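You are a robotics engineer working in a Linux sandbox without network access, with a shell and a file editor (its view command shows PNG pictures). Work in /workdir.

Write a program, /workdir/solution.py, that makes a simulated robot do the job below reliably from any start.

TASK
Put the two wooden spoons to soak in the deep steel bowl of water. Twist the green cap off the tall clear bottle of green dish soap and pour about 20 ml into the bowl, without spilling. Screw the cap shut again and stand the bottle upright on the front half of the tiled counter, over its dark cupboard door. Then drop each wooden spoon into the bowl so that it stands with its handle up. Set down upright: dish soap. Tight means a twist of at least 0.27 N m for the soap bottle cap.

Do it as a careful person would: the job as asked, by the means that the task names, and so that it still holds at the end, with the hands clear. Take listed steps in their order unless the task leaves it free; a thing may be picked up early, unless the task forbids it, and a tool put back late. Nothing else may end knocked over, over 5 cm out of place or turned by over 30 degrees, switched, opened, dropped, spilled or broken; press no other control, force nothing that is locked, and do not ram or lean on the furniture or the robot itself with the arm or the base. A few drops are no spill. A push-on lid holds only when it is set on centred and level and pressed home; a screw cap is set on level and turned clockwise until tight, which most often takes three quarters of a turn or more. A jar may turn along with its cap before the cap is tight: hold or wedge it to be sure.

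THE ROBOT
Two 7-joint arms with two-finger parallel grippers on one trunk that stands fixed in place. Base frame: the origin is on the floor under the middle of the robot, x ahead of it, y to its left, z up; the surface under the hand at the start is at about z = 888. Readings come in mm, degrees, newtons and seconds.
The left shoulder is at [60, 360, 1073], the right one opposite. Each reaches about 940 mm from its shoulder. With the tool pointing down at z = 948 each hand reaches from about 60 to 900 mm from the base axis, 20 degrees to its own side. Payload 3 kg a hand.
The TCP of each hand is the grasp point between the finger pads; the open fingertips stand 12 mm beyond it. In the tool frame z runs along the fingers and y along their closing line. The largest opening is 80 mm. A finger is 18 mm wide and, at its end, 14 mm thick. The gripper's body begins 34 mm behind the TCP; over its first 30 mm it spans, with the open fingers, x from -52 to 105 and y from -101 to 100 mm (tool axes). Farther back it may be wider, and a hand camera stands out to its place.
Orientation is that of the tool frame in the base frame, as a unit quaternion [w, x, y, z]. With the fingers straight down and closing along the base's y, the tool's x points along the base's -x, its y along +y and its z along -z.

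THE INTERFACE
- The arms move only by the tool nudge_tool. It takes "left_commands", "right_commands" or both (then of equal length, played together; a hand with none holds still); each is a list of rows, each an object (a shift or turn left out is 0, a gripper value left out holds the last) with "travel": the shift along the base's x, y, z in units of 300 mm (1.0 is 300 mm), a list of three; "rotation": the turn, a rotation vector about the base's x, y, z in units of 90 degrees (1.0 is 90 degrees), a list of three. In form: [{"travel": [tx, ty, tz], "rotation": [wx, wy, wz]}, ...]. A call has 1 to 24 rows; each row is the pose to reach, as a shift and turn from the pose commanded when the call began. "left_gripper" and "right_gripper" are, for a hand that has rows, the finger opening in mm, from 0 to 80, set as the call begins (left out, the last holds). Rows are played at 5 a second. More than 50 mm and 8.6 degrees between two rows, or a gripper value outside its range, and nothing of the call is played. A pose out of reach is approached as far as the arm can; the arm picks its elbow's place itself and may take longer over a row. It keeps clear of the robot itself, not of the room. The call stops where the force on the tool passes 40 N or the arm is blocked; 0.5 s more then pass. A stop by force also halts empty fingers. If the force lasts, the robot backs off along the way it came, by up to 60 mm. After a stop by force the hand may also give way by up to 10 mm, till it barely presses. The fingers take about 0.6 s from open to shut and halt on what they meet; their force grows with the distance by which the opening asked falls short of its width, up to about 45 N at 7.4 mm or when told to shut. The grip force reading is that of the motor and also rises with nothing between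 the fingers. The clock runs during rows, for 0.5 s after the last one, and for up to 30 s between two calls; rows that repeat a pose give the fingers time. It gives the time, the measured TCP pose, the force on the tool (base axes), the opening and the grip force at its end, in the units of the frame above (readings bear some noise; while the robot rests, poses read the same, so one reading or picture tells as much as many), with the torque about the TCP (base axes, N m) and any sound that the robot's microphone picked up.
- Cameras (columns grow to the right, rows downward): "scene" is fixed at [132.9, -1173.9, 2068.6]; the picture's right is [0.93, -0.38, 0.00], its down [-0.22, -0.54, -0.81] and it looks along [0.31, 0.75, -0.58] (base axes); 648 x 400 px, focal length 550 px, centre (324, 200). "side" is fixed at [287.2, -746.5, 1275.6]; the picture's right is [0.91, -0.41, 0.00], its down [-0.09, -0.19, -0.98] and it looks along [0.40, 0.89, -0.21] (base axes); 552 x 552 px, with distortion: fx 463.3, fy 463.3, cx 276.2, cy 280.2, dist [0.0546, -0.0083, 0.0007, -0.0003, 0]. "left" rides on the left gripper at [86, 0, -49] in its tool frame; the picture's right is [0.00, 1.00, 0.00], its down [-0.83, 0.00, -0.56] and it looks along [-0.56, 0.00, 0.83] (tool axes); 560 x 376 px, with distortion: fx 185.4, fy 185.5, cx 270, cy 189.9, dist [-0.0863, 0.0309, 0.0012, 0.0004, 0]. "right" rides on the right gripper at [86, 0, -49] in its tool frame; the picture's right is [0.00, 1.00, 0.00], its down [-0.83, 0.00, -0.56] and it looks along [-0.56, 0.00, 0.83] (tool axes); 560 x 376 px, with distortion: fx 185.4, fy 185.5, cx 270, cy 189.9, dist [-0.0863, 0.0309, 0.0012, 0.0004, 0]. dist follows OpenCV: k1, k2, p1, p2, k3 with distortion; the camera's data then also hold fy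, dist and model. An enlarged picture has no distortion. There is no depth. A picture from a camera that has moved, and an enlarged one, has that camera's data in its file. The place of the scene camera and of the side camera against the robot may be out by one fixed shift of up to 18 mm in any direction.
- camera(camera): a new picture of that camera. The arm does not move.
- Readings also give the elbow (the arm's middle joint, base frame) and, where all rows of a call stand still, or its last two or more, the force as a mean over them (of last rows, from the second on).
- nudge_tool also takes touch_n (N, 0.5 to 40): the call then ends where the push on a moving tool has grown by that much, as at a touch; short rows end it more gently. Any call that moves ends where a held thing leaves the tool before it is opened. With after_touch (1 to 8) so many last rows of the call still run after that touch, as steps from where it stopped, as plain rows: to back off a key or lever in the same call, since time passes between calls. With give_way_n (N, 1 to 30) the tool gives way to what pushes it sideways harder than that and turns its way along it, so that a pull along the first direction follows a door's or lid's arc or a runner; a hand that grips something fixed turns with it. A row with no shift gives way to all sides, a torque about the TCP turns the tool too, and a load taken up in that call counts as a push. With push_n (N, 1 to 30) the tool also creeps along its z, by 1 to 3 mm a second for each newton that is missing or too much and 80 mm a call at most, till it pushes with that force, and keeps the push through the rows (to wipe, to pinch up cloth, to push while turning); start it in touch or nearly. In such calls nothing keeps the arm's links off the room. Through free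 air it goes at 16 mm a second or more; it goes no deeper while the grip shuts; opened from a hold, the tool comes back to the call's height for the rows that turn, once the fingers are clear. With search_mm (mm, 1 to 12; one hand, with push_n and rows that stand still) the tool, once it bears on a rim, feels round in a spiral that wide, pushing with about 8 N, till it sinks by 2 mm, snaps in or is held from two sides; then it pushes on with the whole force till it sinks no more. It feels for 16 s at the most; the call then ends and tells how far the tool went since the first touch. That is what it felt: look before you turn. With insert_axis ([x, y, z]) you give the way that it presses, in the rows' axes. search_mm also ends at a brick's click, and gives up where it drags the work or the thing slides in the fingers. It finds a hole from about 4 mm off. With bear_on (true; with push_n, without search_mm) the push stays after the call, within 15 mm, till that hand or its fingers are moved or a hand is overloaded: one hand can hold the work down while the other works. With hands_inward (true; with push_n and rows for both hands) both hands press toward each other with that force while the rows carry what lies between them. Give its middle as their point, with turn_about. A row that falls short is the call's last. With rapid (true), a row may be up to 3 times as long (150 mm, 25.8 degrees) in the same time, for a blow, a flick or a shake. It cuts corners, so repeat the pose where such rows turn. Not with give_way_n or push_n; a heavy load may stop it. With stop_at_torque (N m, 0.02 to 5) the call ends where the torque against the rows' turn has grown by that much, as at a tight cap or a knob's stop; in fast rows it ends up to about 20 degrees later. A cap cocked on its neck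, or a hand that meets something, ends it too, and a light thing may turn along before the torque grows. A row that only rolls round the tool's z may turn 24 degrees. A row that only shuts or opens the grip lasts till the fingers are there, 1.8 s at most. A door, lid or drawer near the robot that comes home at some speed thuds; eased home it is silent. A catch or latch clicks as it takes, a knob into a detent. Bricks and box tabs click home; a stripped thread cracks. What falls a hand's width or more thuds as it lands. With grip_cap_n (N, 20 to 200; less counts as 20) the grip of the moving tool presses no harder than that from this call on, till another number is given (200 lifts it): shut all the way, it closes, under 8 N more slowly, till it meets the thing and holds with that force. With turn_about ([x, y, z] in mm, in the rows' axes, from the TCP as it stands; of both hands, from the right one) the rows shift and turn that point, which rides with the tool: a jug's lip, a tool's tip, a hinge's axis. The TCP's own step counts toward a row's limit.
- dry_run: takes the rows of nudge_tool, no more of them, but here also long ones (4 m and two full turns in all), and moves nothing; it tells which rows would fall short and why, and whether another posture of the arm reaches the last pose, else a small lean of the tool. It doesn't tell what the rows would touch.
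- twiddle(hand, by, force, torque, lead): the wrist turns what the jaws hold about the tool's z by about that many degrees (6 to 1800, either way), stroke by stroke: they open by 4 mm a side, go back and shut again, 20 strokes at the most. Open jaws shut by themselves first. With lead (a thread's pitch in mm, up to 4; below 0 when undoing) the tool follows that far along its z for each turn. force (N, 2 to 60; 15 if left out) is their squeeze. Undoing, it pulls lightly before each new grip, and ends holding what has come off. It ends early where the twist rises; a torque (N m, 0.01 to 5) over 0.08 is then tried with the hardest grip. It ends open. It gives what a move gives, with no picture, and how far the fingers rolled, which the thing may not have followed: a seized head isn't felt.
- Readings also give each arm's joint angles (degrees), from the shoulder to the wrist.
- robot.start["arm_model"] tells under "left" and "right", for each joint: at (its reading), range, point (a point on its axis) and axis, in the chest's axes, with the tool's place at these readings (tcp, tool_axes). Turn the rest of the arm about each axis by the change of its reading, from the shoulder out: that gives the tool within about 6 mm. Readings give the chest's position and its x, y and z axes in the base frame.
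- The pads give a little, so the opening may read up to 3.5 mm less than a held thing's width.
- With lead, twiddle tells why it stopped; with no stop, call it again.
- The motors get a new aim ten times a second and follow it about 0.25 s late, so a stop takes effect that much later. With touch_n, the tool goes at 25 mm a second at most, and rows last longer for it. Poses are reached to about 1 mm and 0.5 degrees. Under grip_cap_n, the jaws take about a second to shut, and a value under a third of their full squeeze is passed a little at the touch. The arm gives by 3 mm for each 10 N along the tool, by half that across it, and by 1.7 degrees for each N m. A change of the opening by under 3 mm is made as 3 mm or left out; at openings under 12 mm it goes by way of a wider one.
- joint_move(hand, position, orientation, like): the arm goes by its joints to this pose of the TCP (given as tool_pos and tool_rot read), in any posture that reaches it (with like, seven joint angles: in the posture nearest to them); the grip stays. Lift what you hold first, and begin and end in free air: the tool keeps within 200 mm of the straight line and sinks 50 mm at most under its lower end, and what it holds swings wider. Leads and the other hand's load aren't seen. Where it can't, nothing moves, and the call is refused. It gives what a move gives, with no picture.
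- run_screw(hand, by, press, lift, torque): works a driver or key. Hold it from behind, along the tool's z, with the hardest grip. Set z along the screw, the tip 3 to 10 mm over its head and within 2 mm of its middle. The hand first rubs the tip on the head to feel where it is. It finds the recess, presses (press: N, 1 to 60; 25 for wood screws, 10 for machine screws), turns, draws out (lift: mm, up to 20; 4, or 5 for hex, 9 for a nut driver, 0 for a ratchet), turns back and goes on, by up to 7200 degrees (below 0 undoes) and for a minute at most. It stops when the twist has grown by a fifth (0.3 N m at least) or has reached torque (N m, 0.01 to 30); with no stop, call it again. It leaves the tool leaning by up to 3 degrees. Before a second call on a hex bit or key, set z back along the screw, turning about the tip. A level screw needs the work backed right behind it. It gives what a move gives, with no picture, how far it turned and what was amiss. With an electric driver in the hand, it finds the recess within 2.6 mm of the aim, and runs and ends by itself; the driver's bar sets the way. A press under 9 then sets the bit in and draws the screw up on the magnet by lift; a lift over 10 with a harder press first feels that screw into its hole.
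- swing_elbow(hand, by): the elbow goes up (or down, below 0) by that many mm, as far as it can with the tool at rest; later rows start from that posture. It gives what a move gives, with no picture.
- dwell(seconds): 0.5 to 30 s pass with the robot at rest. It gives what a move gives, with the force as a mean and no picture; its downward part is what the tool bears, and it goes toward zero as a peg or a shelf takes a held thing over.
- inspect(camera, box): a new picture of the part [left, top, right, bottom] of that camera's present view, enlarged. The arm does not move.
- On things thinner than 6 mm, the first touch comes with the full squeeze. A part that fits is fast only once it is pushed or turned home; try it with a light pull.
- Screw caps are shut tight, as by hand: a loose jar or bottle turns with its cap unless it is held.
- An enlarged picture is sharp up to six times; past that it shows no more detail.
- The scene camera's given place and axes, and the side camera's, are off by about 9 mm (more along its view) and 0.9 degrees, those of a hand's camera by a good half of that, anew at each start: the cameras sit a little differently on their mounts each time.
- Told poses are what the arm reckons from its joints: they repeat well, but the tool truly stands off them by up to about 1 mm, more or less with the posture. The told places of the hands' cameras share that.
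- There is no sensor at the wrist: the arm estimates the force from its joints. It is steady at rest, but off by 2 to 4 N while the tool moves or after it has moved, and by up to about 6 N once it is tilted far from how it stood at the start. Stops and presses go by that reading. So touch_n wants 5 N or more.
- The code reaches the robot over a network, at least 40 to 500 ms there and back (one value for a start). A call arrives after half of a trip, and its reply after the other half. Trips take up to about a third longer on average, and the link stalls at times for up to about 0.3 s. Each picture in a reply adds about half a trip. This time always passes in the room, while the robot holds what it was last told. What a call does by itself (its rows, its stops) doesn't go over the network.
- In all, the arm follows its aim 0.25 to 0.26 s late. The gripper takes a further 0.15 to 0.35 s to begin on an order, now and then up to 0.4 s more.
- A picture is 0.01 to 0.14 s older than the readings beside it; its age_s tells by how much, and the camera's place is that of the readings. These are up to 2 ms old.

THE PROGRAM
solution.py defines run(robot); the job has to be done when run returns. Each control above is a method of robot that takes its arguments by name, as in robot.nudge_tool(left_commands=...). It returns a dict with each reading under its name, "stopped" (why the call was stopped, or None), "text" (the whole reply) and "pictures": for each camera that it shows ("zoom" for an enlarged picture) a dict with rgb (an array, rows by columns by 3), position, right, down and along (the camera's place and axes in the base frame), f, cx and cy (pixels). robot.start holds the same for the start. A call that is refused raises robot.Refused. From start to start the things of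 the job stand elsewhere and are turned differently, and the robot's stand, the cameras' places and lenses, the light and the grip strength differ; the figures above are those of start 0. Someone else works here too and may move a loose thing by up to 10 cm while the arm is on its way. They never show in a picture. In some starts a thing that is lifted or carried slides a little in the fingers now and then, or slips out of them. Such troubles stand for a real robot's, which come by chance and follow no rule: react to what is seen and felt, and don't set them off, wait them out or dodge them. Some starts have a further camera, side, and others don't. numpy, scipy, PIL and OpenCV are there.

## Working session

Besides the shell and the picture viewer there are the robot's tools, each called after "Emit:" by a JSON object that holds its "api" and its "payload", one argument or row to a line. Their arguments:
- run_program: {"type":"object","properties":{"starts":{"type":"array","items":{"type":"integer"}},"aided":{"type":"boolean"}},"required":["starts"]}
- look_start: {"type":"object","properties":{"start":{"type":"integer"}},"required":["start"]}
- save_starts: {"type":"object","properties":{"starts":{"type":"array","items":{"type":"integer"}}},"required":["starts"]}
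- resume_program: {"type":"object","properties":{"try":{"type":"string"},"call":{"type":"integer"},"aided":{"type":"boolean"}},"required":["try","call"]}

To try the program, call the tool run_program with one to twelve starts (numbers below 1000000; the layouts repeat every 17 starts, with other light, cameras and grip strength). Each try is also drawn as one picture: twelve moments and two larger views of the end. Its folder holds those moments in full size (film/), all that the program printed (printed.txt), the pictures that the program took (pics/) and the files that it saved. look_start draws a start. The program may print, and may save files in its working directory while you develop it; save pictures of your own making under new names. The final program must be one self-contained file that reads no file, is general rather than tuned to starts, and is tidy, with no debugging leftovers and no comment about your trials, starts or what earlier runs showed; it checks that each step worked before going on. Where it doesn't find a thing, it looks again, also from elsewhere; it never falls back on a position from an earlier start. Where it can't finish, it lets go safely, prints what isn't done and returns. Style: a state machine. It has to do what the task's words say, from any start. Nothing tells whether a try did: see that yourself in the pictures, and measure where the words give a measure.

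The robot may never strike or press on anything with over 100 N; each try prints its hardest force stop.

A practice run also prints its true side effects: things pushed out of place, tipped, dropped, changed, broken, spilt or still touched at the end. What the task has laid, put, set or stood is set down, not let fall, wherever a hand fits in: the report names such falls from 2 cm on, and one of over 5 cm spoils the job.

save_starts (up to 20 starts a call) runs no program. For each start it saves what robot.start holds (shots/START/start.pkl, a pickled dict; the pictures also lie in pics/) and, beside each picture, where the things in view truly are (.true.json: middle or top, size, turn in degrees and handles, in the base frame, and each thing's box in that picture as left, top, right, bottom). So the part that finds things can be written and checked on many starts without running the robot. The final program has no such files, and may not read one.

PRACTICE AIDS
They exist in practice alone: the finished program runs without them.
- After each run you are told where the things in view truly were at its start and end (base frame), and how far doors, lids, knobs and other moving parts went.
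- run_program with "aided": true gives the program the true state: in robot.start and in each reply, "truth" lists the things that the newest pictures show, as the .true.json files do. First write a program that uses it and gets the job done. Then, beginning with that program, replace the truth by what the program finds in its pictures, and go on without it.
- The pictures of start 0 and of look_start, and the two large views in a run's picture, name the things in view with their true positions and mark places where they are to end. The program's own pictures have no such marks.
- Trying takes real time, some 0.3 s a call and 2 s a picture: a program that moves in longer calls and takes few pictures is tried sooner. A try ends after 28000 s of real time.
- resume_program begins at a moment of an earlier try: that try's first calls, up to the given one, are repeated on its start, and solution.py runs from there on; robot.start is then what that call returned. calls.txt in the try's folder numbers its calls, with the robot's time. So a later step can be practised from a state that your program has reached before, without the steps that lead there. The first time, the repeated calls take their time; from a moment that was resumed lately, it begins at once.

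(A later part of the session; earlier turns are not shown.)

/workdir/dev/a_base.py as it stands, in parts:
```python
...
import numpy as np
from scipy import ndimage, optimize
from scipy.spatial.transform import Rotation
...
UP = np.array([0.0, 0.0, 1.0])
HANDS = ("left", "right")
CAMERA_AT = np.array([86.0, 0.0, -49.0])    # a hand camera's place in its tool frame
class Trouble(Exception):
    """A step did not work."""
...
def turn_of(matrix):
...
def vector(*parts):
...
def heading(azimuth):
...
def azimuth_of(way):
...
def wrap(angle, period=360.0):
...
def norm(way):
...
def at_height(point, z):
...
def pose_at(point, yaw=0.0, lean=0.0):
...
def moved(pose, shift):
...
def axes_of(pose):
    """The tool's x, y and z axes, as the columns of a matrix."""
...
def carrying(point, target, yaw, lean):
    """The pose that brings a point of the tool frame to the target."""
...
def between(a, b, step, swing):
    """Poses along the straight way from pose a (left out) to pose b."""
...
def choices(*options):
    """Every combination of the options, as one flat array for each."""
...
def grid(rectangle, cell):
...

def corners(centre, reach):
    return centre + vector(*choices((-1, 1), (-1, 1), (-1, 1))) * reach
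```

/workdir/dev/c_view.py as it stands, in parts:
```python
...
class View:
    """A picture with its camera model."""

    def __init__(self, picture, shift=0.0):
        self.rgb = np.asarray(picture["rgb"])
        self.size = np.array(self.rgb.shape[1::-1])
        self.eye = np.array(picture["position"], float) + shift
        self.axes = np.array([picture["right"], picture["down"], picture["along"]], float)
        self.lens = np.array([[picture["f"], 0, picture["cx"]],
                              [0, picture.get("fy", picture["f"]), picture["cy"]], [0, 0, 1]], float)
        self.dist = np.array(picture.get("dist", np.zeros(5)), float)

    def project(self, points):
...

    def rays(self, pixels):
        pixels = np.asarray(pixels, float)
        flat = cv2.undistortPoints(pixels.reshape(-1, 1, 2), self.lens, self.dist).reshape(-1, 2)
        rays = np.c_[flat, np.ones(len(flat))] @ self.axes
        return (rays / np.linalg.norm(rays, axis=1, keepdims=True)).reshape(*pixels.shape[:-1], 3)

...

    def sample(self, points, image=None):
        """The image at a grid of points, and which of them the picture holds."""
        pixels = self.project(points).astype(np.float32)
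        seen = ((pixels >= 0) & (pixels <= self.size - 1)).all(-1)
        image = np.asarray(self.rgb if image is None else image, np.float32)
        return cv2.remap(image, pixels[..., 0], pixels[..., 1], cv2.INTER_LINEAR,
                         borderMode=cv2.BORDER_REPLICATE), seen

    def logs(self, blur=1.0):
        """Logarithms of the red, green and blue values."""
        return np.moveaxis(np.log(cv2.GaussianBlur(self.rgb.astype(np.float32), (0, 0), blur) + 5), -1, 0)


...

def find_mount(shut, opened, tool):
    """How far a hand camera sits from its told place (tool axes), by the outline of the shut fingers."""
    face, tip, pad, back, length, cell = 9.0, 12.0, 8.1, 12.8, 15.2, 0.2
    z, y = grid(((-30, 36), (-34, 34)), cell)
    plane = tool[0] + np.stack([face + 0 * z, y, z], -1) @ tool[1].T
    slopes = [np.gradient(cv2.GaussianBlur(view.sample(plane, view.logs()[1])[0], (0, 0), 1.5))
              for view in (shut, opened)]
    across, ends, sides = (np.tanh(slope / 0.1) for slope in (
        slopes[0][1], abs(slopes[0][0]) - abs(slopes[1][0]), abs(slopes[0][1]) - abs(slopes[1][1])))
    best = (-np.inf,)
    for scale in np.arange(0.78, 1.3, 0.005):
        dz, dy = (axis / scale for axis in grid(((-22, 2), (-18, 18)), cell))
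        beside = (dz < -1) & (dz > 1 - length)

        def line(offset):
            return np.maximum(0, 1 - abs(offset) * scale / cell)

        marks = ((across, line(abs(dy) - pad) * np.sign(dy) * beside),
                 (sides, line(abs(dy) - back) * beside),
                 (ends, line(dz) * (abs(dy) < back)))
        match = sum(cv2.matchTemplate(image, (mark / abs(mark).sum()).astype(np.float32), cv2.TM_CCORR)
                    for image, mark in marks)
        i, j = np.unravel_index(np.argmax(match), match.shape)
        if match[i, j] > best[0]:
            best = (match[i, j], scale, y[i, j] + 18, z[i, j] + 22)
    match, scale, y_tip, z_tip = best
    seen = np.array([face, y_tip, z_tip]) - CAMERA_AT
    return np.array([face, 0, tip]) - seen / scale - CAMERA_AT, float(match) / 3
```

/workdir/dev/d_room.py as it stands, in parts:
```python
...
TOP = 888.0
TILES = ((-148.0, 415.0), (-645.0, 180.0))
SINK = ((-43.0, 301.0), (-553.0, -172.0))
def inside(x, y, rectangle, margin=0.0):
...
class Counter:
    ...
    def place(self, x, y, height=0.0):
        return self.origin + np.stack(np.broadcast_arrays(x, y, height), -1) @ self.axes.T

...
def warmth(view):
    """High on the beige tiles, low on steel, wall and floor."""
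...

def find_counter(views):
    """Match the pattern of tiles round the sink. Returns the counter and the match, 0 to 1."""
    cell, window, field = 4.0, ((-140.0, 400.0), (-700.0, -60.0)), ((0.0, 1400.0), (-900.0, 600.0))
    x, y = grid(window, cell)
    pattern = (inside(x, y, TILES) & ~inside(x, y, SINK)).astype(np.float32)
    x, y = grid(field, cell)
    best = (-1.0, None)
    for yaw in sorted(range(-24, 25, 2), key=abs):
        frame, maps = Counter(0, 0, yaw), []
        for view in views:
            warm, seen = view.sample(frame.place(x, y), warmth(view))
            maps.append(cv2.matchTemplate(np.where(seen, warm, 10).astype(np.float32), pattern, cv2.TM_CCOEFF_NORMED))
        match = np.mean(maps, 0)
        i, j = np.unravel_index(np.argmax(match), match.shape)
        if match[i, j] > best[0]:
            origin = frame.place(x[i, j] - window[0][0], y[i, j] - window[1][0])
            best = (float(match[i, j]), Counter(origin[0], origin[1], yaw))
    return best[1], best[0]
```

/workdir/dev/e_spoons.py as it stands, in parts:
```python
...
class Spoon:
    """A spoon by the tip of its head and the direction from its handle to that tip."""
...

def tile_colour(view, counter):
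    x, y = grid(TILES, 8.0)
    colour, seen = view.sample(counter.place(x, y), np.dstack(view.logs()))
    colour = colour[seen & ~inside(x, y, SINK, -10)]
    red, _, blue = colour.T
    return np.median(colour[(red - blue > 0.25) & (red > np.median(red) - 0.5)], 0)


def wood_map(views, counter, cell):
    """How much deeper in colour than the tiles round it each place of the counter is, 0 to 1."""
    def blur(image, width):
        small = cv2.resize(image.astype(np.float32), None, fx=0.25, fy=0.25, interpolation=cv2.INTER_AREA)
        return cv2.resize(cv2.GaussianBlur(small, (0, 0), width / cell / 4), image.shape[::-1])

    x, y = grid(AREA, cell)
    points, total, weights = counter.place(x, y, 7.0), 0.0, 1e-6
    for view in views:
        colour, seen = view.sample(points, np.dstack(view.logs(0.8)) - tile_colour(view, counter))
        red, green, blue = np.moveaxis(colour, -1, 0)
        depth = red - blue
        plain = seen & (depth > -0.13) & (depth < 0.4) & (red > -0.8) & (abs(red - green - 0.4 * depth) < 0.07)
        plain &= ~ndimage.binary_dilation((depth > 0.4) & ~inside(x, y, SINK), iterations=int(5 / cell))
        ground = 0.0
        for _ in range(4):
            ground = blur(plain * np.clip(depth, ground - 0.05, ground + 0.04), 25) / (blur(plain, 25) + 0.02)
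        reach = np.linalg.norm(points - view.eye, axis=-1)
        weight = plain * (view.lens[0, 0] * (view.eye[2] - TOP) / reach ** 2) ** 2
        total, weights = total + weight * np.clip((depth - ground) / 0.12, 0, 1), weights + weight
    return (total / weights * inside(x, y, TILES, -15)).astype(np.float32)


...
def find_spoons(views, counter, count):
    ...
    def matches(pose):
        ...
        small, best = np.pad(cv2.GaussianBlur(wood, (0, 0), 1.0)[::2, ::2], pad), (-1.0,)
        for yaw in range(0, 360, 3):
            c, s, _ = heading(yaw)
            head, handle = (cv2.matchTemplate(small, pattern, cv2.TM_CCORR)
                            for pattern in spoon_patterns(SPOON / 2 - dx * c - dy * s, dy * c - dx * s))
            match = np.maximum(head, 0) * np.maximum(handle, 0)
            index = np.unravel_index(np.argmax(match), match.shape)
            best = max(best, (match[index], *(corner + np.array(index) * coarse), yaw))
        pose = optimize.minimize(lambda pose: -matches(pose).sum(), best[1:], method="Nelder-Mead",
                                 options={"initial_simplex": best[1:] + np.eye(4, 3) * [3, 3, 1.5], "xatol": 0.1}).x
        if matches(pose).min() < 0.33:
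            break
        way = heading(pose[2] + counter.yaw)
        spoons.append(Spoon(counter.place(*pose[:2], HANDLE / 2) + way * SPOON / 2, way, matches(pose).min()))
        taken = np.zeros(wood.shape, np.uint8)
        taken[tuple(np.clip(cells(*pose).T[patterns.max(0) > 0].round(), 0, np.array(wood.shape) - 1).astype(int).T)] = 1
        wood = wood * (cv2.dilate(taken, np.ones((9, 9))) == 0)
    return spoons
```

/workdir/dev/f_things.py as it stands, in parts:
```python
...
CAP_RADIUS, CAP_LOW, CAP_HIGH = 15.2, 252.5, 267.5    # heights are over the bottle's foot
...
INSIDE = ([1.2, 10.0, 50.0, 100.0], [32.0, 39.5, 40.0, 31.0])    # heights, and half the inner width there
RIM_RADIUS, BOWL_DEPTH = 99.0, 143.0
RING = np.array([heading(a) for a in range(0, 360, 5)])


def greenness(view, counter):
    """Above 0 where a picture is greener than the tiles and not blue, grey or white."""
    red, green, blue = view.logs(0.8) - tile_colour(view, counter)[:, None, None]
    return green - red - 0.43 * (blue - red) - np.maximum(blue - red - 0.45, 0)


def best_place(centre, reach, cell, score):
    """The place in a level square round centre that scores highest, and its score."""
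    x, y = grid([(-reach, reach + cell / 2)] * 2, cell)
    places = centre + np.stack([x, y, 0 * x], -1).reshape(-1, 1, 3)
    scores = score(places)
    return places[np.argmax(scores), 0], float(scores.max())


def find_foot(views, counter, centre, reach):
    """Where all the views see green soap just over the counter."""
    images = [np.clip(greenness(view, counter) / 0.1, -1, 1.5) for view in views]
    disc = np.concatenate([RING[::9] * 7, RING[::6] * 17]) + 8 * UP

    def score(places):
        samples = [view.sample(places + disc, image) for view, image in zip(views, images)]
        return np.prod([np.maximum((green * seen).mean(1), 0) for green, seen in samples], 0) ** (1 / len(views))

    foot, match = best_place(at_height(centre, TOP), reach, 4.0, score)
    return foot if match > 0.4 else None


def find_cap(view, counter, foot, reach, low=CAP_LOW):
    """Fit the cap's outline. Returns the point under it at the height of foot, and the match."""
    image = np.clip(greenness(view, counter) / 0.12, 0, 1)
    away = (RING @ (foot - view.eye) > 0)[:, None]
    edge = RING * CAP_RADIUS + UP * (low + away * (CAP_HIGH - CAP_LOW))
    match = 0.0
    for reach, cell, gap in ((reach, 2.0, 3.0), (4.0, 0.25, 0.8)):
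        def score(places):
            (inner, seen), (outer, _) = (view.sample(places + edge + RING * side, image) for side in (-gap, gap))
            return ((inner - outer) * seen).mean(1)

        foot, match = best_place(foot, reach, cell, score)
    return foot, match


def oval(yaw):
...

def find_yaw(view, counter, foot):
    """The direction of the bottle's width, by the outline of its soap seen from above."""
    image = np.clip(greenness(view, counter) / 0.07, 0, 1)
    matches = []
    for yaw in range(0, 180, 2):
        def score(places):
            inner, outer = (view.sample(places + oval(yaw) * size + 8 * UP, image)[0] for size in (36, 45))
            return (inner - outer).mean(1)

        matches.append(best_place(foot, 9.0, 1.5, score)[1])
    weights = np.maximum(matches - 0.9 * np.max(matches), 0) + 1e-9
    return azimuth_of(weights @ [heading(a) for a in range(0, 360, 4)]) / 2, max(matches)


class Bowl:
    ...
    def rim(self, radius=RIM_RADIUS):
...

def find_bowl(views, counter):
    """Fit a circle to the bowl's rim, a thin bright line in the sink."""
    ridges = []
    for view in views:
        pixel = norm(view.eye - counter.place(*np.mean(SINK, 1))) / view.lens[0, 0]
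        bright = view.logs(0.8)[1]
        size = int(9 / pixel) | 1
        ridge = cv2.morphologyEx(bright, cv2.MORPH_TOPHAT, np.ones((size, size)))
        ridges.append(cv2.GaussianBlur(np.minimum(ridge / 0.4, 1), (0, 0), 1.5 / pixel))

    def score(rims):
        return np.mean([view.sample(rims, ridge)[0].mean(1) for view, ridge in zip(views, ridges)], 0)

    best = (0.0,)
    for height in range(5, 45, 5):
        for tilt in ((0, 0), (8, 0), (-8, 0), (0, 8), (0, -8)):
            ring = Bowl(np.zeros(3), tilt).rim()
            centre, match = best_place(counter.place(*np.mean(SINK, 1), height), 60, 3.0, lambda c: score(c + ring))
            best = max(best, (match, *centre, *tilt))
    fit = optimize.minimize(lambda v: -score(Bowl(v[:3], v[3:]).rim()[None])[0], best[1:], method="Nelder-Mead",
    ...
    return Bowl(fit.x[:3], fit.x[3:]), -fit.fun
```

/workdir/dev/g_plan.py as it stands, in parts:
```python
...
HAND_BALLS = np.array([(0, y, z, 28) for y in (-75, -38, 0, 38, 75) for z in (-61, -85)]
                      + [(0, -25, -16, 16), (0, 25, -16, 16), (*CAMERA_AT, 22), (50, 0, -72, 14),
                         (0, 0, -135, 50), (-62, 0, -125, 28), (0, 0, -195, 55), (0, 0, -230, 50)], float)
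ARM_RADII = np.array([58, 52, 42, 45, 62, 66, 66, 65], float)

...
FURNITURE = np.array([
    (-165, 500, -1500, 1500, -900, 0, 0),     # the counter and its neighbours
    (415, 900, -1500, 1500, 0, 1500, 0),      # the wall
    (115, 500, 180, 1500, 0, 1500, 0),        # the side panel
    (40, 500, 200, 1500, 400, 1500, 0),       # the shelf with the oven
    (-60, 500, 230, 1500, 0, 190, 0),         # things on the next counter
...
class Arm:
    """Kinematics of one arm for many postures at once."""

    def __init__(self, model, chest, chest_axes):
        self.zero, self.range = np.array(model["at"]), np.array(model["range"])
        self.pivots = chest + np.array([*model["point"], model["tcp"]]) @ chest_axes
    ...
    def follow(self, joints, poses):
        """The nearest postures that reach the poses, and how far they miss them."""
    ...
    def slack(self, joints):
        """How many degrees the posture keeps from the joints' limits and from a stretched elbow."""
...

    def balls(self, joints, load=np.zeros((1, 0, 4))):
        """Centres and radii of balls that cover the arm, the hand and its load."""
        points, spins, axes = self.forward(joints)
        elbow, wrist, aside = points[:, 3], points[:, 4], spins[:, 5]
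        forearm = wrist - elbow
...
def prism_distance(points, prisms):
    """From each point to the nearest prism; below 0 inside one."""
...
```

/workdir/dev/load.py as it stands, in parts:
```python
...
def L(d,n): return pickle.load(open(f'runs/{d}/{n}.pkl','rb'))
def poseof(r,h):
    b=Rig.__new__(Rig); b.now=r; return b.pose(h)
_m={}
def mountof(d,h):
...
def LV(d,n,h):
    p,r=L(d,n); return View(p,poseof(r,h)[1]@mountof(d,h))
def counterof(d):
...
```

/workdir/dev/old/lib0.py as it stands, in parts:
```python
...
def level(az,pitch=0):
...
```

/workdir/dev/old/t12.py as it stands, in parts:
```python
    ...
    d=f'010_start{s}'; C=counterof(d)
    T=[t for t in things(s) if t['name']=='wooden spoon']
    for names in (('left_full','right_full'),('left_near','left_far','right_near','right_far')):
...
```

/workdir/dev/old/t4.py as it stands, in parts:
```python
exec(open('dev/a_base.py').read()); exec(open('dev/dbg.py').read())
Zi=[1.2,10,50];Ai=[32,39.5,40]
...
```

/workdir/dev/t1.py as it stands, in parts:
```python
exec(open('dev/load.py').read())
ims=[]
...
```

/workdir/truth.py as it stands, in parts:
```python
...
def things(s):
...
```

View /workdir/v/a.png

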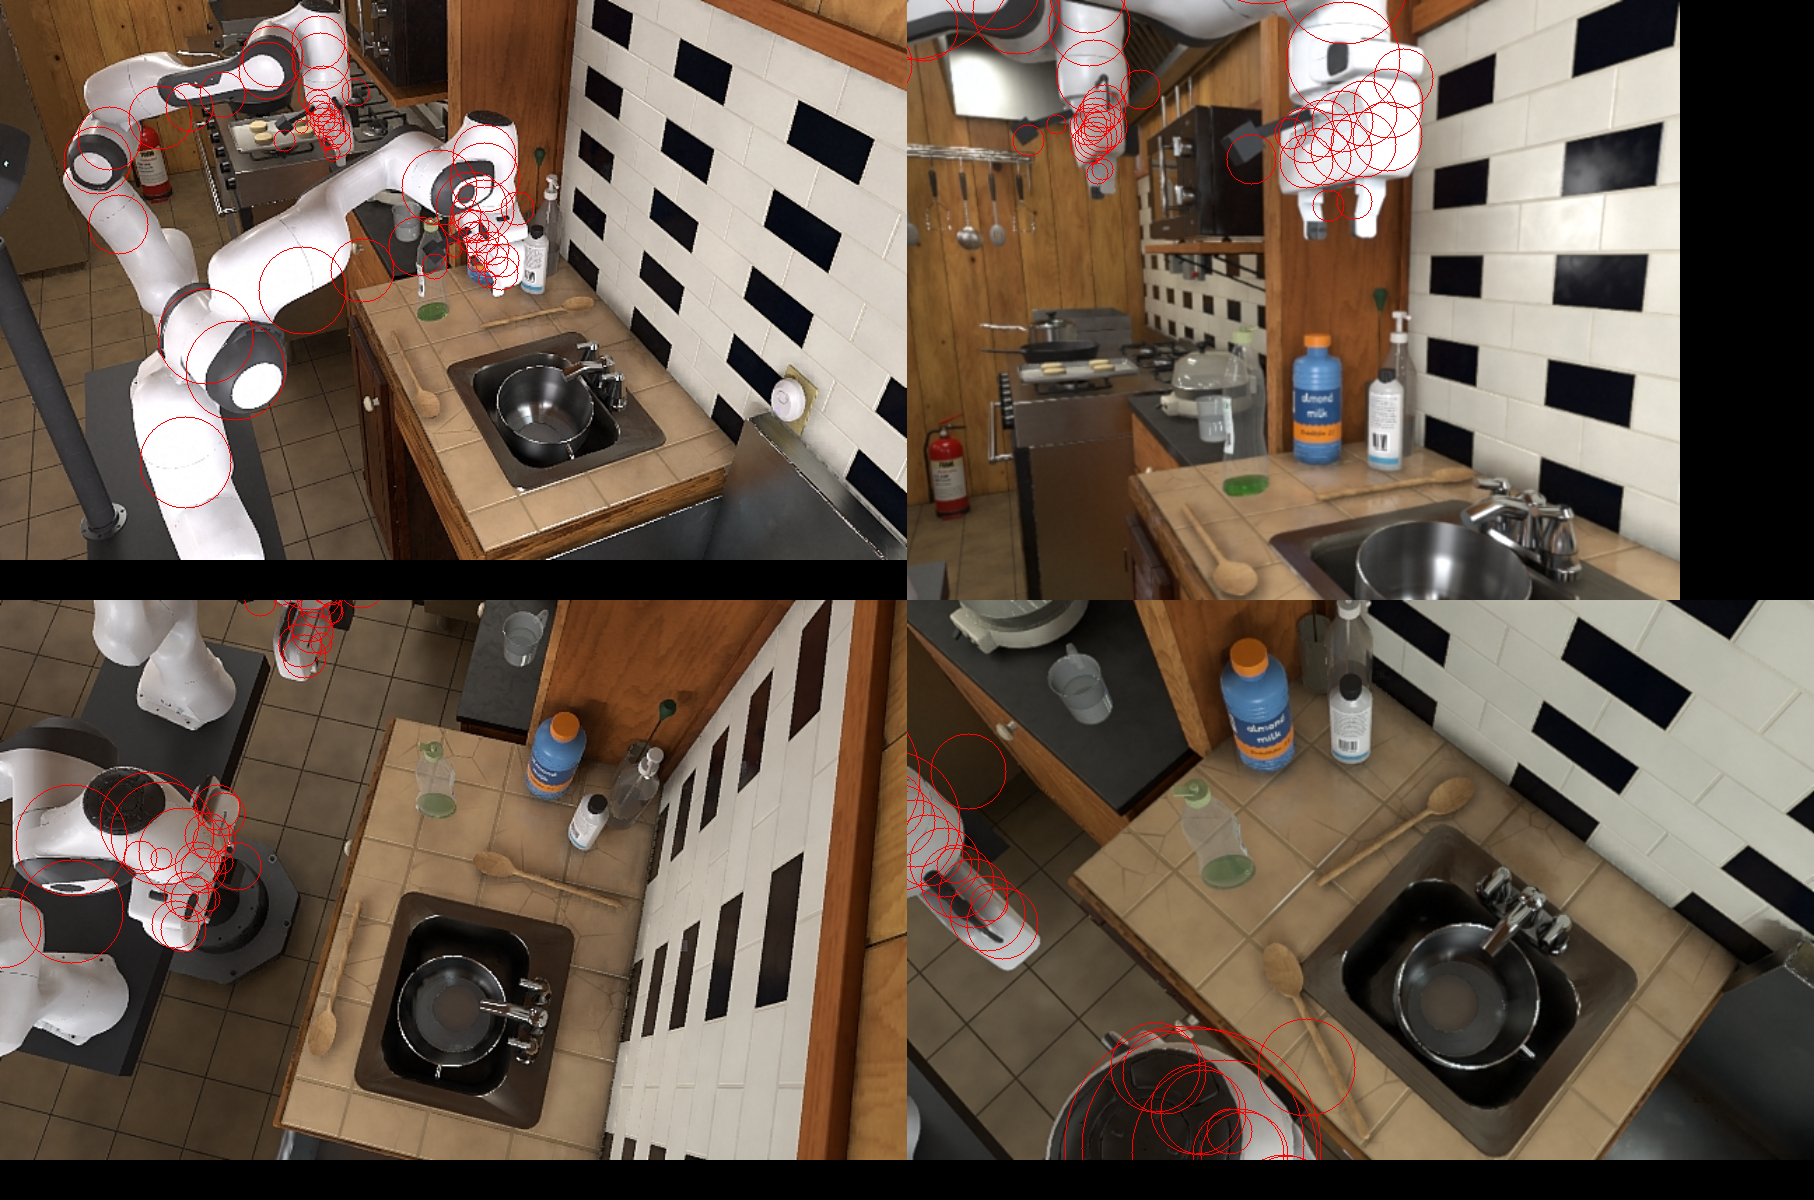

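```bash
cd /workdir; cat > dev/b_rig.py <<'E'


# ---------------------------------------------------------------- the robot

class Rig:
    """The robot's controls in terms of poses."""

    def __init__(self, robot):
        self.robot, self.now = robot, robot.start
        self.yaw = dict.fromkeys(HANDS, 0.0)

    def call(self, name, **args):
        reply = getattr(self.robot, name)(**args)
        if "left_tool_pos" in reply:
            self.now = reply
        return reply

    def tool(self, hand):
        w, x, y, z = self.now[hand + "_tool_rot"]
        return np.array(self.now[hand + "_tool_pos"], float), Rotation.from_quat([x, y, z, w]).as_matrix()

    def pose(self, hand):
        point, axes = self.tool(hand)
        yaw = self.yaw[hand] + wrap(azimuth_of(axes[:, 1]) - 90 - self.yaw[hand])
        return pose_at(point, yaw, np.degrees(np.arctan2(axes[:, 2] @ heading(yaw), -axes[2, 2])))

    def joints(self, hand):
        return np.array(self.now[hand + "_joint angles"], float)

    def width(self, hand):
        return self.now[hand + "_grip_width"]

    def move(self, hand, *poses, step=40.0, swing=8.0, **options):
        """Go through the poses in straight lines. Returns why the hand stopped early, or None."""
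        poses = [self.pose(hand), *poses]
        way = [pose for a, b in zip(poses, poses[1:]) for pose in between(a, b, step, swing)] + poses[-1:]
        while way:
            point, axes = self.tool(hand)
            part, way = way[:20], way[20:]
            rows = [{"travel": ((pose[:3] - point) / 300).tolist(),
                     "rotation": (turn_of(axes_of(pose) @ axes.T) / 90).tolist()} for pose in part]
            stopped = self.call("nudge_tool", **{hand + "_commands": rows}, **options)["stopped"]
            self.yaw[hand] = part[-1][3]
            if stopped:
                return stopped
        return None

    def reach(self, hand, *poses, **options):
        """A move that has to arrive."""
        stopped = self.move(hand, *poses, **options)
        if stopped or norm(self.pose(hand)[:3] - poses[-1][:3]) > 8:
            raise Trouble(f"the {hand} hand did not arrive ({stopped or 'out of reach'})")

    def shift(self, hand, by, **options):
        return self.move(hand, moved(self.pose(hand), by), **options)

    def grip(self, hand, width):
        rows = [{"travel": [0, 0, 0]}] * 3
        self.call("nudge_tool", **{hand + "_commands": rows, hand + "_gripper": float(width)})
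        return self.width(hand)

    def wait(self, seconds):
        self.call("dwell", seconds=float(seconds))
E
python3 - <<'E'
s=open('dev/c_view.py').read()
i=s.index('def corners'); j=s.index('def find_mount')
s=s[:i]+s[j:]
s=s.replace('''def __init__(self, picture, shift=0.0):
        self.rgb = np.asarray(picture["rgb"])''','''def __init__(self, picture, shift=0.0, tiles=np.zeros(3)):
        self.rgb, self.tiles = np.asarray(picture["rgb"]), tiles''')
i=s.index('    def rays'); j=s.index('    def sample')
s=s[:i]+s[j:]
i=s.index('    def logs'); j=s.index('def find_mount')
s=s[:i]+'''    def colours(self):
        """Logarithms of the red, green and blue values, counted from those of the tiles."""
        return np.log(cv2.GaussianBlur(self.rgb.astype(np.float32), (0, 0), 0.8) + 5) - self.tiles


class Eyes:
    """The two hand cameras, with their true mounts and the tiles' colour in each."""

    def __init__(self, rig):
        self.rig = rig
        self.mount = {hand: np.zeros(3) for hand in HANDS}
        self.tiles = {hand: np.zeros(3) for hand in HANDS}
        self.lens = {hand: View(rig.now["pictures"][hand]) for hand in HANDS}
        self.facing = {hand: self.lens[hand].axes @ rig.tool(hand)[1] for hand in HANDS}

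    def view(self, hand, picture):
        return View(picture, self.rig.tool(hand)[1] @ self.mount[hand], self.tiles[hand])

    def whole(self, hand):
        return self.view(hand, self.rig.call("camera", camera=hand)["pictures"][hand])

    def zoom(self, hand, points):
        """An enlarged picture that holds the points."""
        lens, (point, axes) = self.lens[hand], self.rig.tool(hand)
        lens.eye, lens.axes = point + axes @ (CAMERA_AT + self.mount[hand]), self.facing[hand] @ axes.T
        pixels = lens.project(points)
        low = np.clip(pixels.min(0), 0, lens.size - 20)
        high = np.clip(pixels.max(0), low + 20, lens.size)
        box = [int(edge) for edge in (*low, *high)]
        return self.view(hand, self.rig.call("inspect", camera=hand, box=box)["pictures"]["zoom"])

    def calibrate(self, hand):
        """Find the camera's mount by a look at the fingers. Returns whether that worked."""
        self.mount[hand] = np.zeros(3)
        point, axes = self.rig.tool(hand)
        box = point + corners(np.array([9, 0, 4]), [0, 30, 28]) @ axes.T
        self.rig.grip(hand, 0)
        self.rig.wait(0.5)
        shut = self.zoom(hand, box)
        self.rig.grip(hand, 80)
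        self.rig.wait(0.5)
        self.mount[hand], match = find_mount(shut, self.zoom(hand, box), (point, axes))
        return match > 0.45


'''+s[j:]
s=s.replace("view.logs()[1]","view.colours()[..., 1]").replace("np.stack([face + 0 * z, y, z], -1)","vector(face, y, z)")
s=s.replace('''        pixels = self.project(points).astype(np.float32)
        seen = ((pixels >= 0) & (pixels <= self.size - 1)).all(-1)
        image = np.asarray(self.rgb if image is None else image, np.float32)
        return cv2.remap(image, pixels''','''        pixels = self.project(points).astype(np.float32)
        seen = ((pixels >= 0) & (pixels <= self.size - 1)).all(-1)
        return cv2.remap(image.astype(np.float32), pixels''').replace("def sample(self, points, image=None)","def sample(self, points, image)")
open('dev/c_view.py','w').write(s)

s=open('dev/d_room.py').read()
s=s.replace("np.stack(np.broadcast_arrays(x, y, height), -1)","vector(x, y, height)")
i=s.index('def find_counter')
s=s[:i]+'''def find_counter(view):
    """Match the pattern of tiles round the sink. Returns the counter and the match, 0 to 1."""
    cell, window, field = 4.0, ((-200.0, 400.0), (-700.0, -60.0)), ((0.0, 1400.0), (-900.0, 600.0))
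    wx, wy = grid(window, cell)
    pattern = (inside(wx, wy, TILES) & ~inside(wx, wy, SINK)).astype(np.float32)
    warm, (x, y), best = warmth(view), grid(field, cell), (-1.0,)
    for yaw in range(-24, 25, 3):
        frame = Counter(0, 0, yaw)
        flat, seen = view.sample(frame.place(x, y), warm)
        match = cv2.matchTemplate(np.where(seen, flat, np.float32(10)), pattern, cv2.TM_CCOEFF_NORMED)
        i, j = np.unravel_index(np.argmax(match), match.shape)
        best = max(best, (match[i, j], *frame.place(x[i, j] - window[0][0], y[i, j] - window[1][0])[:2], yaw))

    def mismatch(pose):
        flat, seen = view.sample(Counter(*pose).place(wx, wy), warm)
        return -np.corrcoef(np.where(seen, flat, 10).ravel(), pattern.ravel())[0, 1]

    fit = polish(mismatch, best[1:], [4, 4, 1])
    return Counter(*fit.x), -fit.fun


def tile_colour(view, counter):
    x, y = grid(TILES, 8.0)
    colour, seen = view.sample(counter.place(x, y), view.colours() + view.tiles)
    return np.median(colour[seen & ~inside(x, y, SINK, -10) & (y < 60) & (x < 300)], 0)
'''
open('dev/d_room.py','w').write(s)

s=open('dev/a_base.py').read()
s+='''

def polish(cost, guess, steps):
    """The nearest minimum of cost."""
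    simplex = np.array(guess) + np.eye(len(guess) + 1, len(guess)) * steps
    return optimize.minimize(cost, guess, method="Nelder-Mead", options={"initial_simplex": simplex, "xatol": 0.02})
'''
open('dev/a_base.py','w').write(s)

s=open('dev/e_spoons.py').read()
i=s.index('def tile_colour'); j=s.index('def wood_map'); s=s[:i]+s[j:]
s=s.replace("np.dstack(view.logs(0.8)) - tile_colour(view, counter)","view.colours()")
i=s.index('        pose = optimize'); j=s.index('        if matches(pose).min()')
s=s[:i]+'        pose = polish(lambda pose: -matches(pose).sum(), best[1:], [3, 3, 1.5]).x\n'+s[j:]
open('dev/e_spoons.py','w').write(s)

s=open('dev/f_things.py').read()
s=s.replace("def greenness(view, counter)","def greenness(view)").replace("greenness(view, counter)","greenness(view)")
s=s.replace("view.logs(0.8) - tile_colour(view, counter)[:, None, None]","np.moveaxis(view.colours(), -1, 0)")
s=s.replace("return green - red - 0.43 * (blue - red) - np.maximum(blue - red - 0.45, 0)","return green - red - 0.43 * np.maximum(blue - red, -0.1) - np.maximum(blue - red - 0.45, 0)")
s=s.replace("view.logs(0.8)[1]","view.colours()[..., 1]").replace("np.stack([x, y, 0 * x], -1)","vector(x, y, 0)")
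s=s.replace("RING = np.array([heading(a) for a in range(0, 360, 5)])","RING = heading(np.arange(0, 360, 5))")
s=s.replace("find_foot(views, counter, centre","find_foot(views, centre").replace("find_cap(view, counter, foot, reach, low=CAP_LOW)","find_cap(view, foot, reach)").replace("UP * (low + away * (CAP_HIGH - CAP_LOW))","UP * np.where(away, CAP_HIGH, CAP_LOW)").replace("find_yaw(view, counter, foot)","find_yaw(view, foot)")
s=s.replace("99.0, 143.0","97.7, 146.0")
s=s.replace('''        def score(places):
            inner, outer = (view.sample(places + oval(yaw) * size + 8 * UP, image)[0] for size in (36, 45))''','''        ring = oval(yaw)
        heights = np.where(ring @ (foot - view.eye) > 0, 16, 4)[:, None] * UP

        def score(places):
            inner, outer = (view.sample(places + ring * size + heights, image)[0] for size in (35, 43))''')
s=s.replace("weights @ [heading(a) for a in range(0, 360, 4)]","weights @ heading(np.arange(0, 360, 4))")
i=s.index('def find_bowl')
s=s[:i]+'''def find_bowl(view, counter):
    """Fit a circle to the bowl's rim, a thin bright line in the sink."""
    middle = counter.place(*np.mean(SINK, 1), 22)
    pixel = norm(view.eye - middle) / view.lens[0, 0]
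    size = int(9 / pixel) | 1
    ridge = cv2.morphologyEx(view.colours()[..., 1], cv2.MORPH_TOPHAT, np.ones((size, size)))
    ridge = cv2.GaussianBlur(np.minimum(ridge / 0.4, 1), (0, 0), 1.5 / pixel)

    def score(rims):
        return view.sample(rims, ridge)[0].mean(1)

    best = (0.0,)
    for height in (-10, 0, 10):
        for tilt in ((0, 0), (8, 0), (-8, 0), (0, 8), (0, -8)):
            ring = Bowl(np.zeros(3), tilt).rim()
            centre, match = best_place(middle + height * UP, 70, 3.0, lambda places: score(places + ring))
            best = max(best, (match, *centre, *tilt))
    fit = polish(lambda values: -score(Bowl(values[:3], values[3:]).rim()[None])[0], best[1:], 2)
    return Bowl(fit.x[:3], fit.x[3:]), -fit.fun
'''
open('dev/f_things.py','w').write(s)

s=open('dev/g_plan.py').read()
s=s.replace('''    def __init__(self, model, chest, chest_axes):
''','''    def __init__(self, start, hand):
        model, chest, chest_axes = start["arm_model"][hand], start["chest position"], np.array(start["chest axes"])
        self.side = 1 if hand == "left" else -1
''').replace("points[:, 4], spins[:, 5]","points[:, 4], self.side * spins[:, 5]")
s=s.replace("def balls(self, joints, load=np.zeros((1, 0, 4))):","def balls(self, joints, load=NO_LOAD):").replace("ARM_RADII = ","NO_LOAD = np.zeros((0, 4))\nARM_RADII = ",1)
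s+='''

class Ways:
    """Candidate ways of one hand, followed side by side; those that fail drop out as they go.

    A way's merit is 1 with ample room and joint range all along it, and 0 at the least that will do.
    """

    def __init__(self, planner, hand, pose, joints):
        self.planner, self.hand, self.arm = planner, hand, planner.arms[hand]
        self.notes = {"pose": pose[None], "joints": joints[None], "merit": np.ones(1)}

    def __getitem__(self, name):
        return self.notes[name]

    def __len__(self):
        return len(self["merit"])

    def note(self, **values):
        self.notes.update({name: np.array(value) for name, value in values.items()})

    def keep(self, which):
        self.notes = {name: values[which] for name, values in self.notes.items()}

    def branch(self, **options):
        """Split each way into one for every combination of the options."""
        which, *values = choices(np.arange(len(self)), *options.values())
        self.keep(which)
        self.note(**dict(zip(options, values)))

    def turn_to(self, yaw):
        """Split each way into the turns left and right to a yaw (noted as "yaw")."""
        self.note(yaw=self["pose"][:, 3] + (yaw - self["pose"][:, 3]) % 360)
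        self.branch(round_about=(0, -360))
        self.note(yaw=self["yaw"] + self["round_about"])
        self.keep(abs(self["yaw"] - self["pose"][:, 3]) < 300)

    def go(self, name, poses, load=None, ignore=()):
        """Extend each way in a straight line to its pose, which is noted under name."""
        self.note(**{name: np.broadcast_to(poses, (len(self), 5)), "origin": self["pose"]})
        if not len(self):
            return
        count = len(between(self["pose"], self[name], 35.0, 12.0))
        for share in np.arange(1, count + 1) / count:
            pose = self["origin"] + share * (self[name] - self["origin"])
            joints, miss = self.arm.follow(self["joints"], pose)
            room = self.planner.room(self.hand, joints, NO_LOAD if load is None else self[load], ignore)
            merit = np.min([self["merit"], (room - 6) / 30, (self.arm.slack(joints) - 8) / 20, 2 - miss], 0)
            self.note(pose=pose, joints=joints, merit=merit)
            self.keep(merit > 0)
            if not len(self):
                return

    def rank(self, bonus, count):
        """Keep the count best ways, the best first."""
        self.keep(np.argsort(-(self["merit"] + bonus), kind="stable")[:count])

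    def first(self):
        return {name: values[0] for name, values in self.notes.items()}


class Planner:
    """What stands where, and how much room a posture leaves."""

    def __init__(self, rig, start, counter):
        self.rig, self.counter = rig, counter
        self.arms = {hand: Arm(start, hand) for hand in HANDS}
        self.things = {"counter": FURNITURE[:1], "furniture": FURNITURE[1:]}

    def put(self, name, *columns):
        """Note a thing as upright cylinders, each (point on its top, length, radius)."""
        tops = [(*self.counter.local(top), length, radius) for top, length, radius in columns]
        self.things[name] = np.reshape([(x, x, y, y, h - length, h, radius) for x, y, h, length, radius in tops], (-1, 7))

    def ways(self, hand):
        return Ways(self, hand, self.rig.pose(hand), self.rig.joints(hand))

    def room(self, hand, joints, load, ignore):
        centres, radii = self.arms[hand].balls(joints, load)
        local, own = self.counter.local(centres), len(ARM_RADII) + len(HAND_BALLS)
        rooms = []
        for part, skipped in ((slice(own), ignore), (slice(own, None), (*ignore, "counter", "bowl", "flat spoons"))):
            prisms = np.concatenate([prisms for name, prisms in self.things.items() if name not in skipped])
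            rooms.append(prism_distance(local[:, part], prisms) - radii[:, part])
        if "other hand" not in ignore:
            other = HANDS[hand == "left"]
            others, sizes = (values[0] for values in self.arms[other].balls(self.rig.joints(other)[None]))
            rooms.append((spatial.distance.cdist(centres.reshape(-1, 3), others) - sizes).min(1).reshape(radii.shape) - radii)
        return np.concatenate(rooms, 1).min(1)
'''
open('dev/g_plan.py','w').write(s)
s=open('dev/a_base.py').read().replace("from scipy import ndimage, optimize","from scipy import ndimage, optimize, spatial"); open('dev/a_base.py','w').write(s)
s=open('dev/load.py').read()
s=s.replace("p,r=L(d,n); return View(p,poseof(r,h)[1]@mountof(d,h))","p,r=L(d,n); f,r2=L(d,h+'_full'); t=tile_colour(View(f,poseof(r2,h)[1]@mountof(d,h)),counterof(d)); return View(p,poseof(r,h)[1]@mountof(d,h),t)").replace("return b.pose(h)","return b.tool(h)")
open('dev/load.py','w').write(s)
E
cat > dev/t2.py <<'E'
exec(open('dev/load.py').read())
for s in range(17):
    st=pickle.load(open(f'shots/{s}/start.pkl','rb')); T={t['name']:t for t in things(s)}; G=np.array(T['tiled counter'].get('centre',T['tiled counter'].get('top')))
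    C,m=find_counter(View(st['pictures']['right'])); print(s,(C.origin-G)[:2],'%.1f %.2f'%(C.yaw,m),end='  ')
    if 1<=s<=6:
        d=f'010_start{s}'; V=[LV(d,h+'_full',h) for h in HANDS]; C,m=find_counter(V[1]); print((C.origin-G)[:2],'%.1f %.2f'%(C.yaw,m),end='  ')
        B=at_height(np.array(T['dish soap bottle']['centre']),TOP); f=find_foot(V,C.place(0,0),200); c,m=find_cap(LV(d,'cap0','left'),f,30); y,m2=find_yaw(LV(d,'foot','left'),c)
        b,mb=find_bowl(LV(d,'right_far','right'),C)
        print((f-B)[:2],(c-B)[:2],'%.2f yaw %.1f %.2f'%(m,wrap(y-T['dish soap bottle']['yaw'],180),m2),b.centre-G,'%.2f'%mb,end='')
    print()
E
python3 dev/t2.py
```

```text
0 [-20.2  -10.19] 0.0 0.83  
1 [-15.73   5.95] -0.5 0.80  [-12.43   4.11] -0.1 0.82  [-13.43 -12.89] [-0.18 -1.14] 0.84 yaw -0.4 0.89 [ 103.65 -378.41   23.22] 0.78
2 [-20.75   8.44] 0.4 0.75  [-12.23   5.27] -0.2 0.82  [-2.23  3.27] [-0.73  0.02] 0.98 yaw -0.5 0.87 [ 103.08 -377.98   23.01] 0.75
3 [-28.7    4.12] 0.6 0.75  [-16.04   0.9 ] 0.3 0.84  [2.96 3.9 ] [-0.29 -0.1 ] 0.96 yaw 0.0 0.90 [ 102.45 -379.93   22.42] 0.73
4 [-32.91   0.02] 0.1 0.70  [-21.63   2.53] 0.8 0.84  [10.37 -4.47] [-1.88 -0.47] 0.86 yaw -1.2 0.90 [ 100.31 -378.36   20.99] 0.76
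5 [-5.98 -0.49] -0.3 0.75  [-9.84  3.3 ] -0.0 0.81  [4.16 7.3 ] [-0.34  0.55] 0.88 yaw -0.3 0.95 [ 106.19 -379.18   24.21] 0.80
6 [-1.39  0.07] 0.1 0.86  [-8.56  4.77] 0.1 0.84  [-4.56 -7.23] [-0.31 -0.73] 0.84 yaw 0.9 0.89 [ 106.01 -377.02   25.06] 0.74
7 [-5.74 -2.51] -0.3 0.83  
8 [-1.16 -8.19] -0.3 0.72  
9 [-12.07   2.59] -0.3 0.81  
10 [-1.72 -4.65] 0.1 0.79  
11 [-5.06  2.11] 0.5 0.73  
12 [3.49 2.47] -0.7 0.75  
13 [-16.07   5.36] 0.1 0.84  
14 [-31.65   8.29] 2.7 0.70  
15 [-1.03 -4.34] -0.0 0.72  
16 [-8.26  9.46] -0.4 0.80  
```

```bash
cd /workdir; sed -i 's/4.0, ((-200.0, 400.0)/4.0, ((-136.0, 400.0)/' dev/d_room.py; python3 dev/t2.py | cut -c1-62
```

```text
0 [ -5.11 -10.36] -0.0 0.90  
1 [4.49 5.65] -0.7 0.90  [1.57 4.1 ] -0.3 0.86  [-15.43 -12.9 
2 [-3.7   9.18] -0.3 0.90  [1.18 5.42] -0.4 0.87  [-0.82  3.42
3 [-7.88  4.26] 0.5 0.90  [-4.08  0.85] 0.2 0.89  [2.92 3.85] 
4 [-7.87 -1.04] 0.4 0.88  [-13.91   1.44] 1.1 0.88  [10.09 -1.
5 [ 8.91 -0.22] -0.8 0.90  [1.84 2.7 ] 0.0 0.86  [7.84 6.7 ] [
6 [11.93 -0.31] 0.3 0.90  [3.98 4.26] 0.3 0.89  [-4.02 -7.74] 
7 [ 9.88 -2.23] -0.7 0.90  
8 [ 8.35 -8.01] -0.7 0.89  
9 [5.59 2.33] -0.4 0.90  
10 [ 5.71 -4.49] -0.2 0.91  
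11 [12.54  3.2 ] -0.4 0.91  
12 [9.48 2.02] -0.7 0.90  
13 [-0.99  5.22] 0.0 0.90  
14 [-10.94  10.67] 1.4 0.89  
15 [ 7.78 -4.08] -0.5 0.90  
16 [10.8   9.06] -0.5 0.91  
```

```bash
cd /workdir; cat > dev/h_ways.py <<'E'


# ---------------------------------------------------------------- the ways that the job needs

WAIST, SHORT = 100.0, 8.0           # the bottle is held this high, the TCP this far short of its axis
LIP = np.array([162.0, 0.0, 20.0])  # the lower edge of its mouth in the tool frame
BOTTLE_BALLS = np.array([(x, 0, SHORT, r) for x, r in ((-65, 42), (0, 34), (60, 37), (110, 30), (150, 15))], float)
CAP_GRIP = 262.0


def route(ways, target, **options):
    """Extend the ways to a pose, straight or by way of higher ground nearer the robot."""
    ways.note(target=np.broadcast_to(target, (len(ways), 5)))
    ways.turn_to(ways["target"][:, 3])
    ways.branch(level=(0, 1130, 1240, 1340), back=(0, 150))
    ways.note(target=pose_at(ways["target"][:, :3], ways["yaw"], ways["target"][:, 4]))
    for name, end in (("up", "pose"), ("over", "target")):
        via = ways[end].copy()
        via[:, 0] -= ways["back"] * (name == "over")
        via[:, 2] = np.maximum(via[:, 2], ways["level"])
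        ways.go(name, via, **options)
    ways.go("end", ways["target"], **options)
    ways.rank(-ways["level"] / 8000 - ways["back"] / 1000, len(ways))


def hold_ways(ways, foot, azimuth):
    """The right hand comes level to the bottle's waist."""
    ways.note(foot=foot, azimuth=azimuth)
    ways.turn_to(ways["azimuth"] - 180)
    for name, back, height, lean in (("high", 230, 230, -50), ("before", 110, WAIST, -90), ("hold", SHORT, WAIST, -90)):
        point = ways["foot"] - back * heading(ways["azimuth"]) + height * UP
        ways.go(name, pose_at(point, ways["yaw"], lean), ignore=("bottle", "other hand"))


def pour_pose(lip, yaw, tilt):
    return carrying(LIP, lip, yaw, tilt - 90)


def pour_ways(ways, bowl, ignore=()):
    """The held bottle goes up, over to the bowl, and tips about its lip."""
    ways.branch(aim=np.arange(80, 125, 10))
    ways.note(load=np.tile(BOTTLE_BALLS, (len(ways), 1, 1)),
              yaw=ways["pose"][:, 3] + wrap(ways["aim"] - 180 - ways["pose"][:, 3]),
              lip=bowl.centre - 15 * heading(ways["aim"]) + [-15, 0, 60])
    options = {"load": "load", "ignore": ("bottle", *ignore)}
    ways.go("lifted", moved(ways["pose"], 50 * UP), **options)
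    for name, shift, tilt in (("away", (-60, 140, 250), 20), ("near", (-20, 30, 150), 55),
                              ("ready", (0, 0, 40), 80), ("level", (0, 0, 0), 92), ("tipped", (0, 0, 0), 112)):
        ways.go(name, pour_pose(ways["lip"] + shift, ways["yaw"], tilt), **options)


def gauge_poses(foot, azimuth):
    """Poses from which the left camera sees the soap's level, the best first."""
    rise, aside, distance, aim = choices((30, 38, 46), (10, 25, 40), (300, 250), (0, 6))
    yaw = azimuth - 90 - aside
    eye = foot + distance[:, None] * (np.sin(np.radians(rise))[:, None] * UP - np.cos(np.radians(rise))[:, None] * heading(yaw))
    return carrying(CAMERA_AT, eye + 10 * UP, yaw, 56 - rise - aim)


def gauge_ways(planner, foot, azimuth, ignore=()):
    """The left hand goes from over the bottle to where it can read the level."""
    ways, poses = planner.ways("left"), gauge_poses(foot, azimuth)
    ways.go("above", pose_at(foot + (CAP_GRIP + 60) * UP, ways["pose"][0, 3]), ignore=ignore)
    ways.branch(index=np.arange(len(poses)))
    ways.turn_to(poses[ways["index"], 3])
    ways.note(gauge=pose_at(poses[ways["index"], :3], ways["yaw"], poses[ways["index"], 4]))
    ways.go("aside", pose_at(at_height(ways["gauge"], foot[2] + CAP_GRIP + 40), ways["yaw"]), ignore=ignore)
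    ways.go("gauge", ways["gauge"], ignore=ignore)
    ways.rank(-ways["index"] / 30, 1)
    return ways


def free_places(counter, spoons):
    """Places over the cupboard door that are clear of the spoons, and how well each keeps out of the arms' way."""
    x, y = choices(np.arange(-70, 71, 20), np.arange(-50, 91, 20))
    places, clear = counter.place(x, y), np.ones(len(x), bool)
    for spoon in spoons:
        clear &= spatial.distance.cdist(places, spoon.at(np.linspace(0, SPOON, 30))).min(1) > 70
    return places[clear], (y - 0.5 * x)[clear] / 200


def plan_work(planner, bowl, spoons):
    """Choose where and how turned the bottle stands while it is open. Returns its foot and azimuth."""
    ways, (places, worth) = planner.ways("right"), free_places(planner.counter, spoons)
    ways.branch(index=np.arange(len(places)), azimuth=np.arange(50, 95, 10))
    hold_ways(ways, places[ways["index"]], ways["azimuth"])
    ways.rank(0.5 * worth[ways["index"]], 120)
    pour_ways(ways, bowl, ("other hand",))
    ways.rank(0.5 * worth[ways["index"]], len(ways))
    best = (-np.inf, None, None)
    for i in np.sort(np.unique(ways["index"], return_index=True)[1])[:30]:
        gauge = gauge_ways(planner, ways["foot"][i], ways["azimuth"][i], ("other hand", "bottle"))
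        if len(gauge):
            merit = min(ways["merit"][i], gauge["merit"][0]) + 0.5 * worth[ways["index"][i]] - gauge["index"][0] / 30
            if merit > best[0]:
                best = (merit, ways["foot"][i], ways["azimuth"][i])
        if best[0] > ways["merit"][i] + 0.5 * worth[ways["index"][i]] - 0.1:
            break
    if best[1] is None:
        raise Trouble("there is no place where both hands can work on the bottle")
    return best[1:]
E
cat > dev/fake.py <<'E'
exec(open('dev/load.py').read())
class Fake:
    def __init__(s,st):
        s.arms={h:Arm(st,h) for h in HANDS}; s.q={h:np.array(st[h+'_joint angles']) for h in HANDS}
        r=Rig.__new__(Rig); r.now=st; r.yaw=dict.fromkeys(HANDS,0.); s.p={h:r.pose(h) for h in HANDS}
    def pose(s,h): return s.p[h]
    def joints(s,h): return s.q[h]
    def reach(s,h,*poses,**k):
        for b in poses:
            for p in between(s.p[h],b,30,8): s.q[h]=s.arms[h].follow(s.q[h][None],p[None])[0][0]
            s.p[h]=b
def scene(n):
    st=pickle.load(open(f'shots/{n}/start.pkl','rb')); A=things(n); T={t['name']:t for t in A}; G=np.array(T['tiled counter'].get('centre',T['tiled counter'].get('top')))
    C=Counter(G[0],G[1],0); rig=Fake(st); P=Planner(rig,st,C); bowl=Bowl(C.place(106,-379,23),(8.3,-1))
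    spoons=[Spoon(at_height(np.array(t['centre']),894)+heading(t['yaw'])*149.5,heading(t['yaw'])) for t in A if t['name']=='wooden spoon']
    P.put('bowl',(bowl.centre+15*UP,100,103))
    rig.reach('right',pose_at(C.place(-60,-400,345))); rig.reach('left',pose_at(C.place(-60,-90,350)))
    return C,rig,P,bowl,spoons,at_height(np.array(T['dish soap bottle']['centre']),TOP)
E
cat > dev/t3.py <<'E'
exec(open('dev/fake.py').read())
for n in (0,1,2,3,4,6,7,14,16):
    C,rig,P,bowl,spoons,B=scene(n); t0=time.time()
    try: foot,az=plan_work(P,bowl,spoons)
    except Trouble as e: print(n,e); continue
    t=time.time()-t0
    w=P.ways('right'); hold_ways(w,foot[None],[az]); m=w['merit'].copy(); q=w['joints'][0]; pour_ways(w,bowl,('other hand',)); w.rank(0,1)
    g=gauge_ways(P,foot,az,('other hand',))
    print(n,C.origin[:2],C.local(foot)[:2],az,'%.1fs'%t,m,q.round(),w['merit'],w['aim'],w['joints'][0].round(),g['merit'],g['index'])
E
python3 dev/t3.py
```

```text
0 [630. 200.] [10. 90.] 90 1.3s [0.13] [25. 58. 26. 67. 97. 46. 46.] [0.13] [90] [ 17.  23. -12.  92. -19.  69. 104.] [0.4] [2]
1 [630. 250.] [10. 90.] 90 1.4s [0.13] [34. 67. 21. 51. 96. 44. 54.] [0.13] [90] [ 25.  25. -16.  89. -16.  72. 106.] [0.4] [2]
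2 [680. 150.] [-50.  90.] 90 1.2s [0.13] [ 21.  49.  23.  81. 104.  52.  41.] [0.13] [80] [ 19.  30. -20.  83. -12.  74. 105.] [0.6] [3]
3 [680. 250.] [-10.  90.] 80 1.3s [0.13] [ 36.  70.  21.  43. 102.  35.  51.] [0.13] [90] [ 27.  37. -23.  73.  -9.  76. 101.] [0.88] [2]
4 [730. 250.] [-50.  90.] 70 0.9s [0.11] [ 38.  71.  22.  40. 114.  25.  41.] [0.11] [80] [ 23.  47. -22.  54.  -5.  87. 107.] [1.] [1]
6 [430. 150.] [30. 90.] 90 2.0s [0.13] [ 24.  31.  26. 112. 124.  54.  23.] [0.13] [90] [-18. -13.  21. 137. -20.  58. 104.] [0.08] [24]
7 [630. 150.] [-10.  90.] 90 1.4s [0.13] [ 22.  48.  21.  83. 106.  53.  40.] [0.13] [90] [ 20.  23. -20.  94. -16.  66.  98.] [0.52] [3]
14 [730. 150.] [-70.  90.] 90 1.1s [0.13] [21. 54. 23. 73. 98. 52. 46.] [0.13] [80] [ 19.  43. -25.  63.  -5.  81. 101.] [0.86] [3]
16 [630. 200.] [10. 30.] 90 1.4s [0.13] [ 25.  49.  16.  81. 106.  56.  43.] [0.13] [90] [ 27.  24. -23.  92. -14.  68. 101.] [0.71] [3]
```

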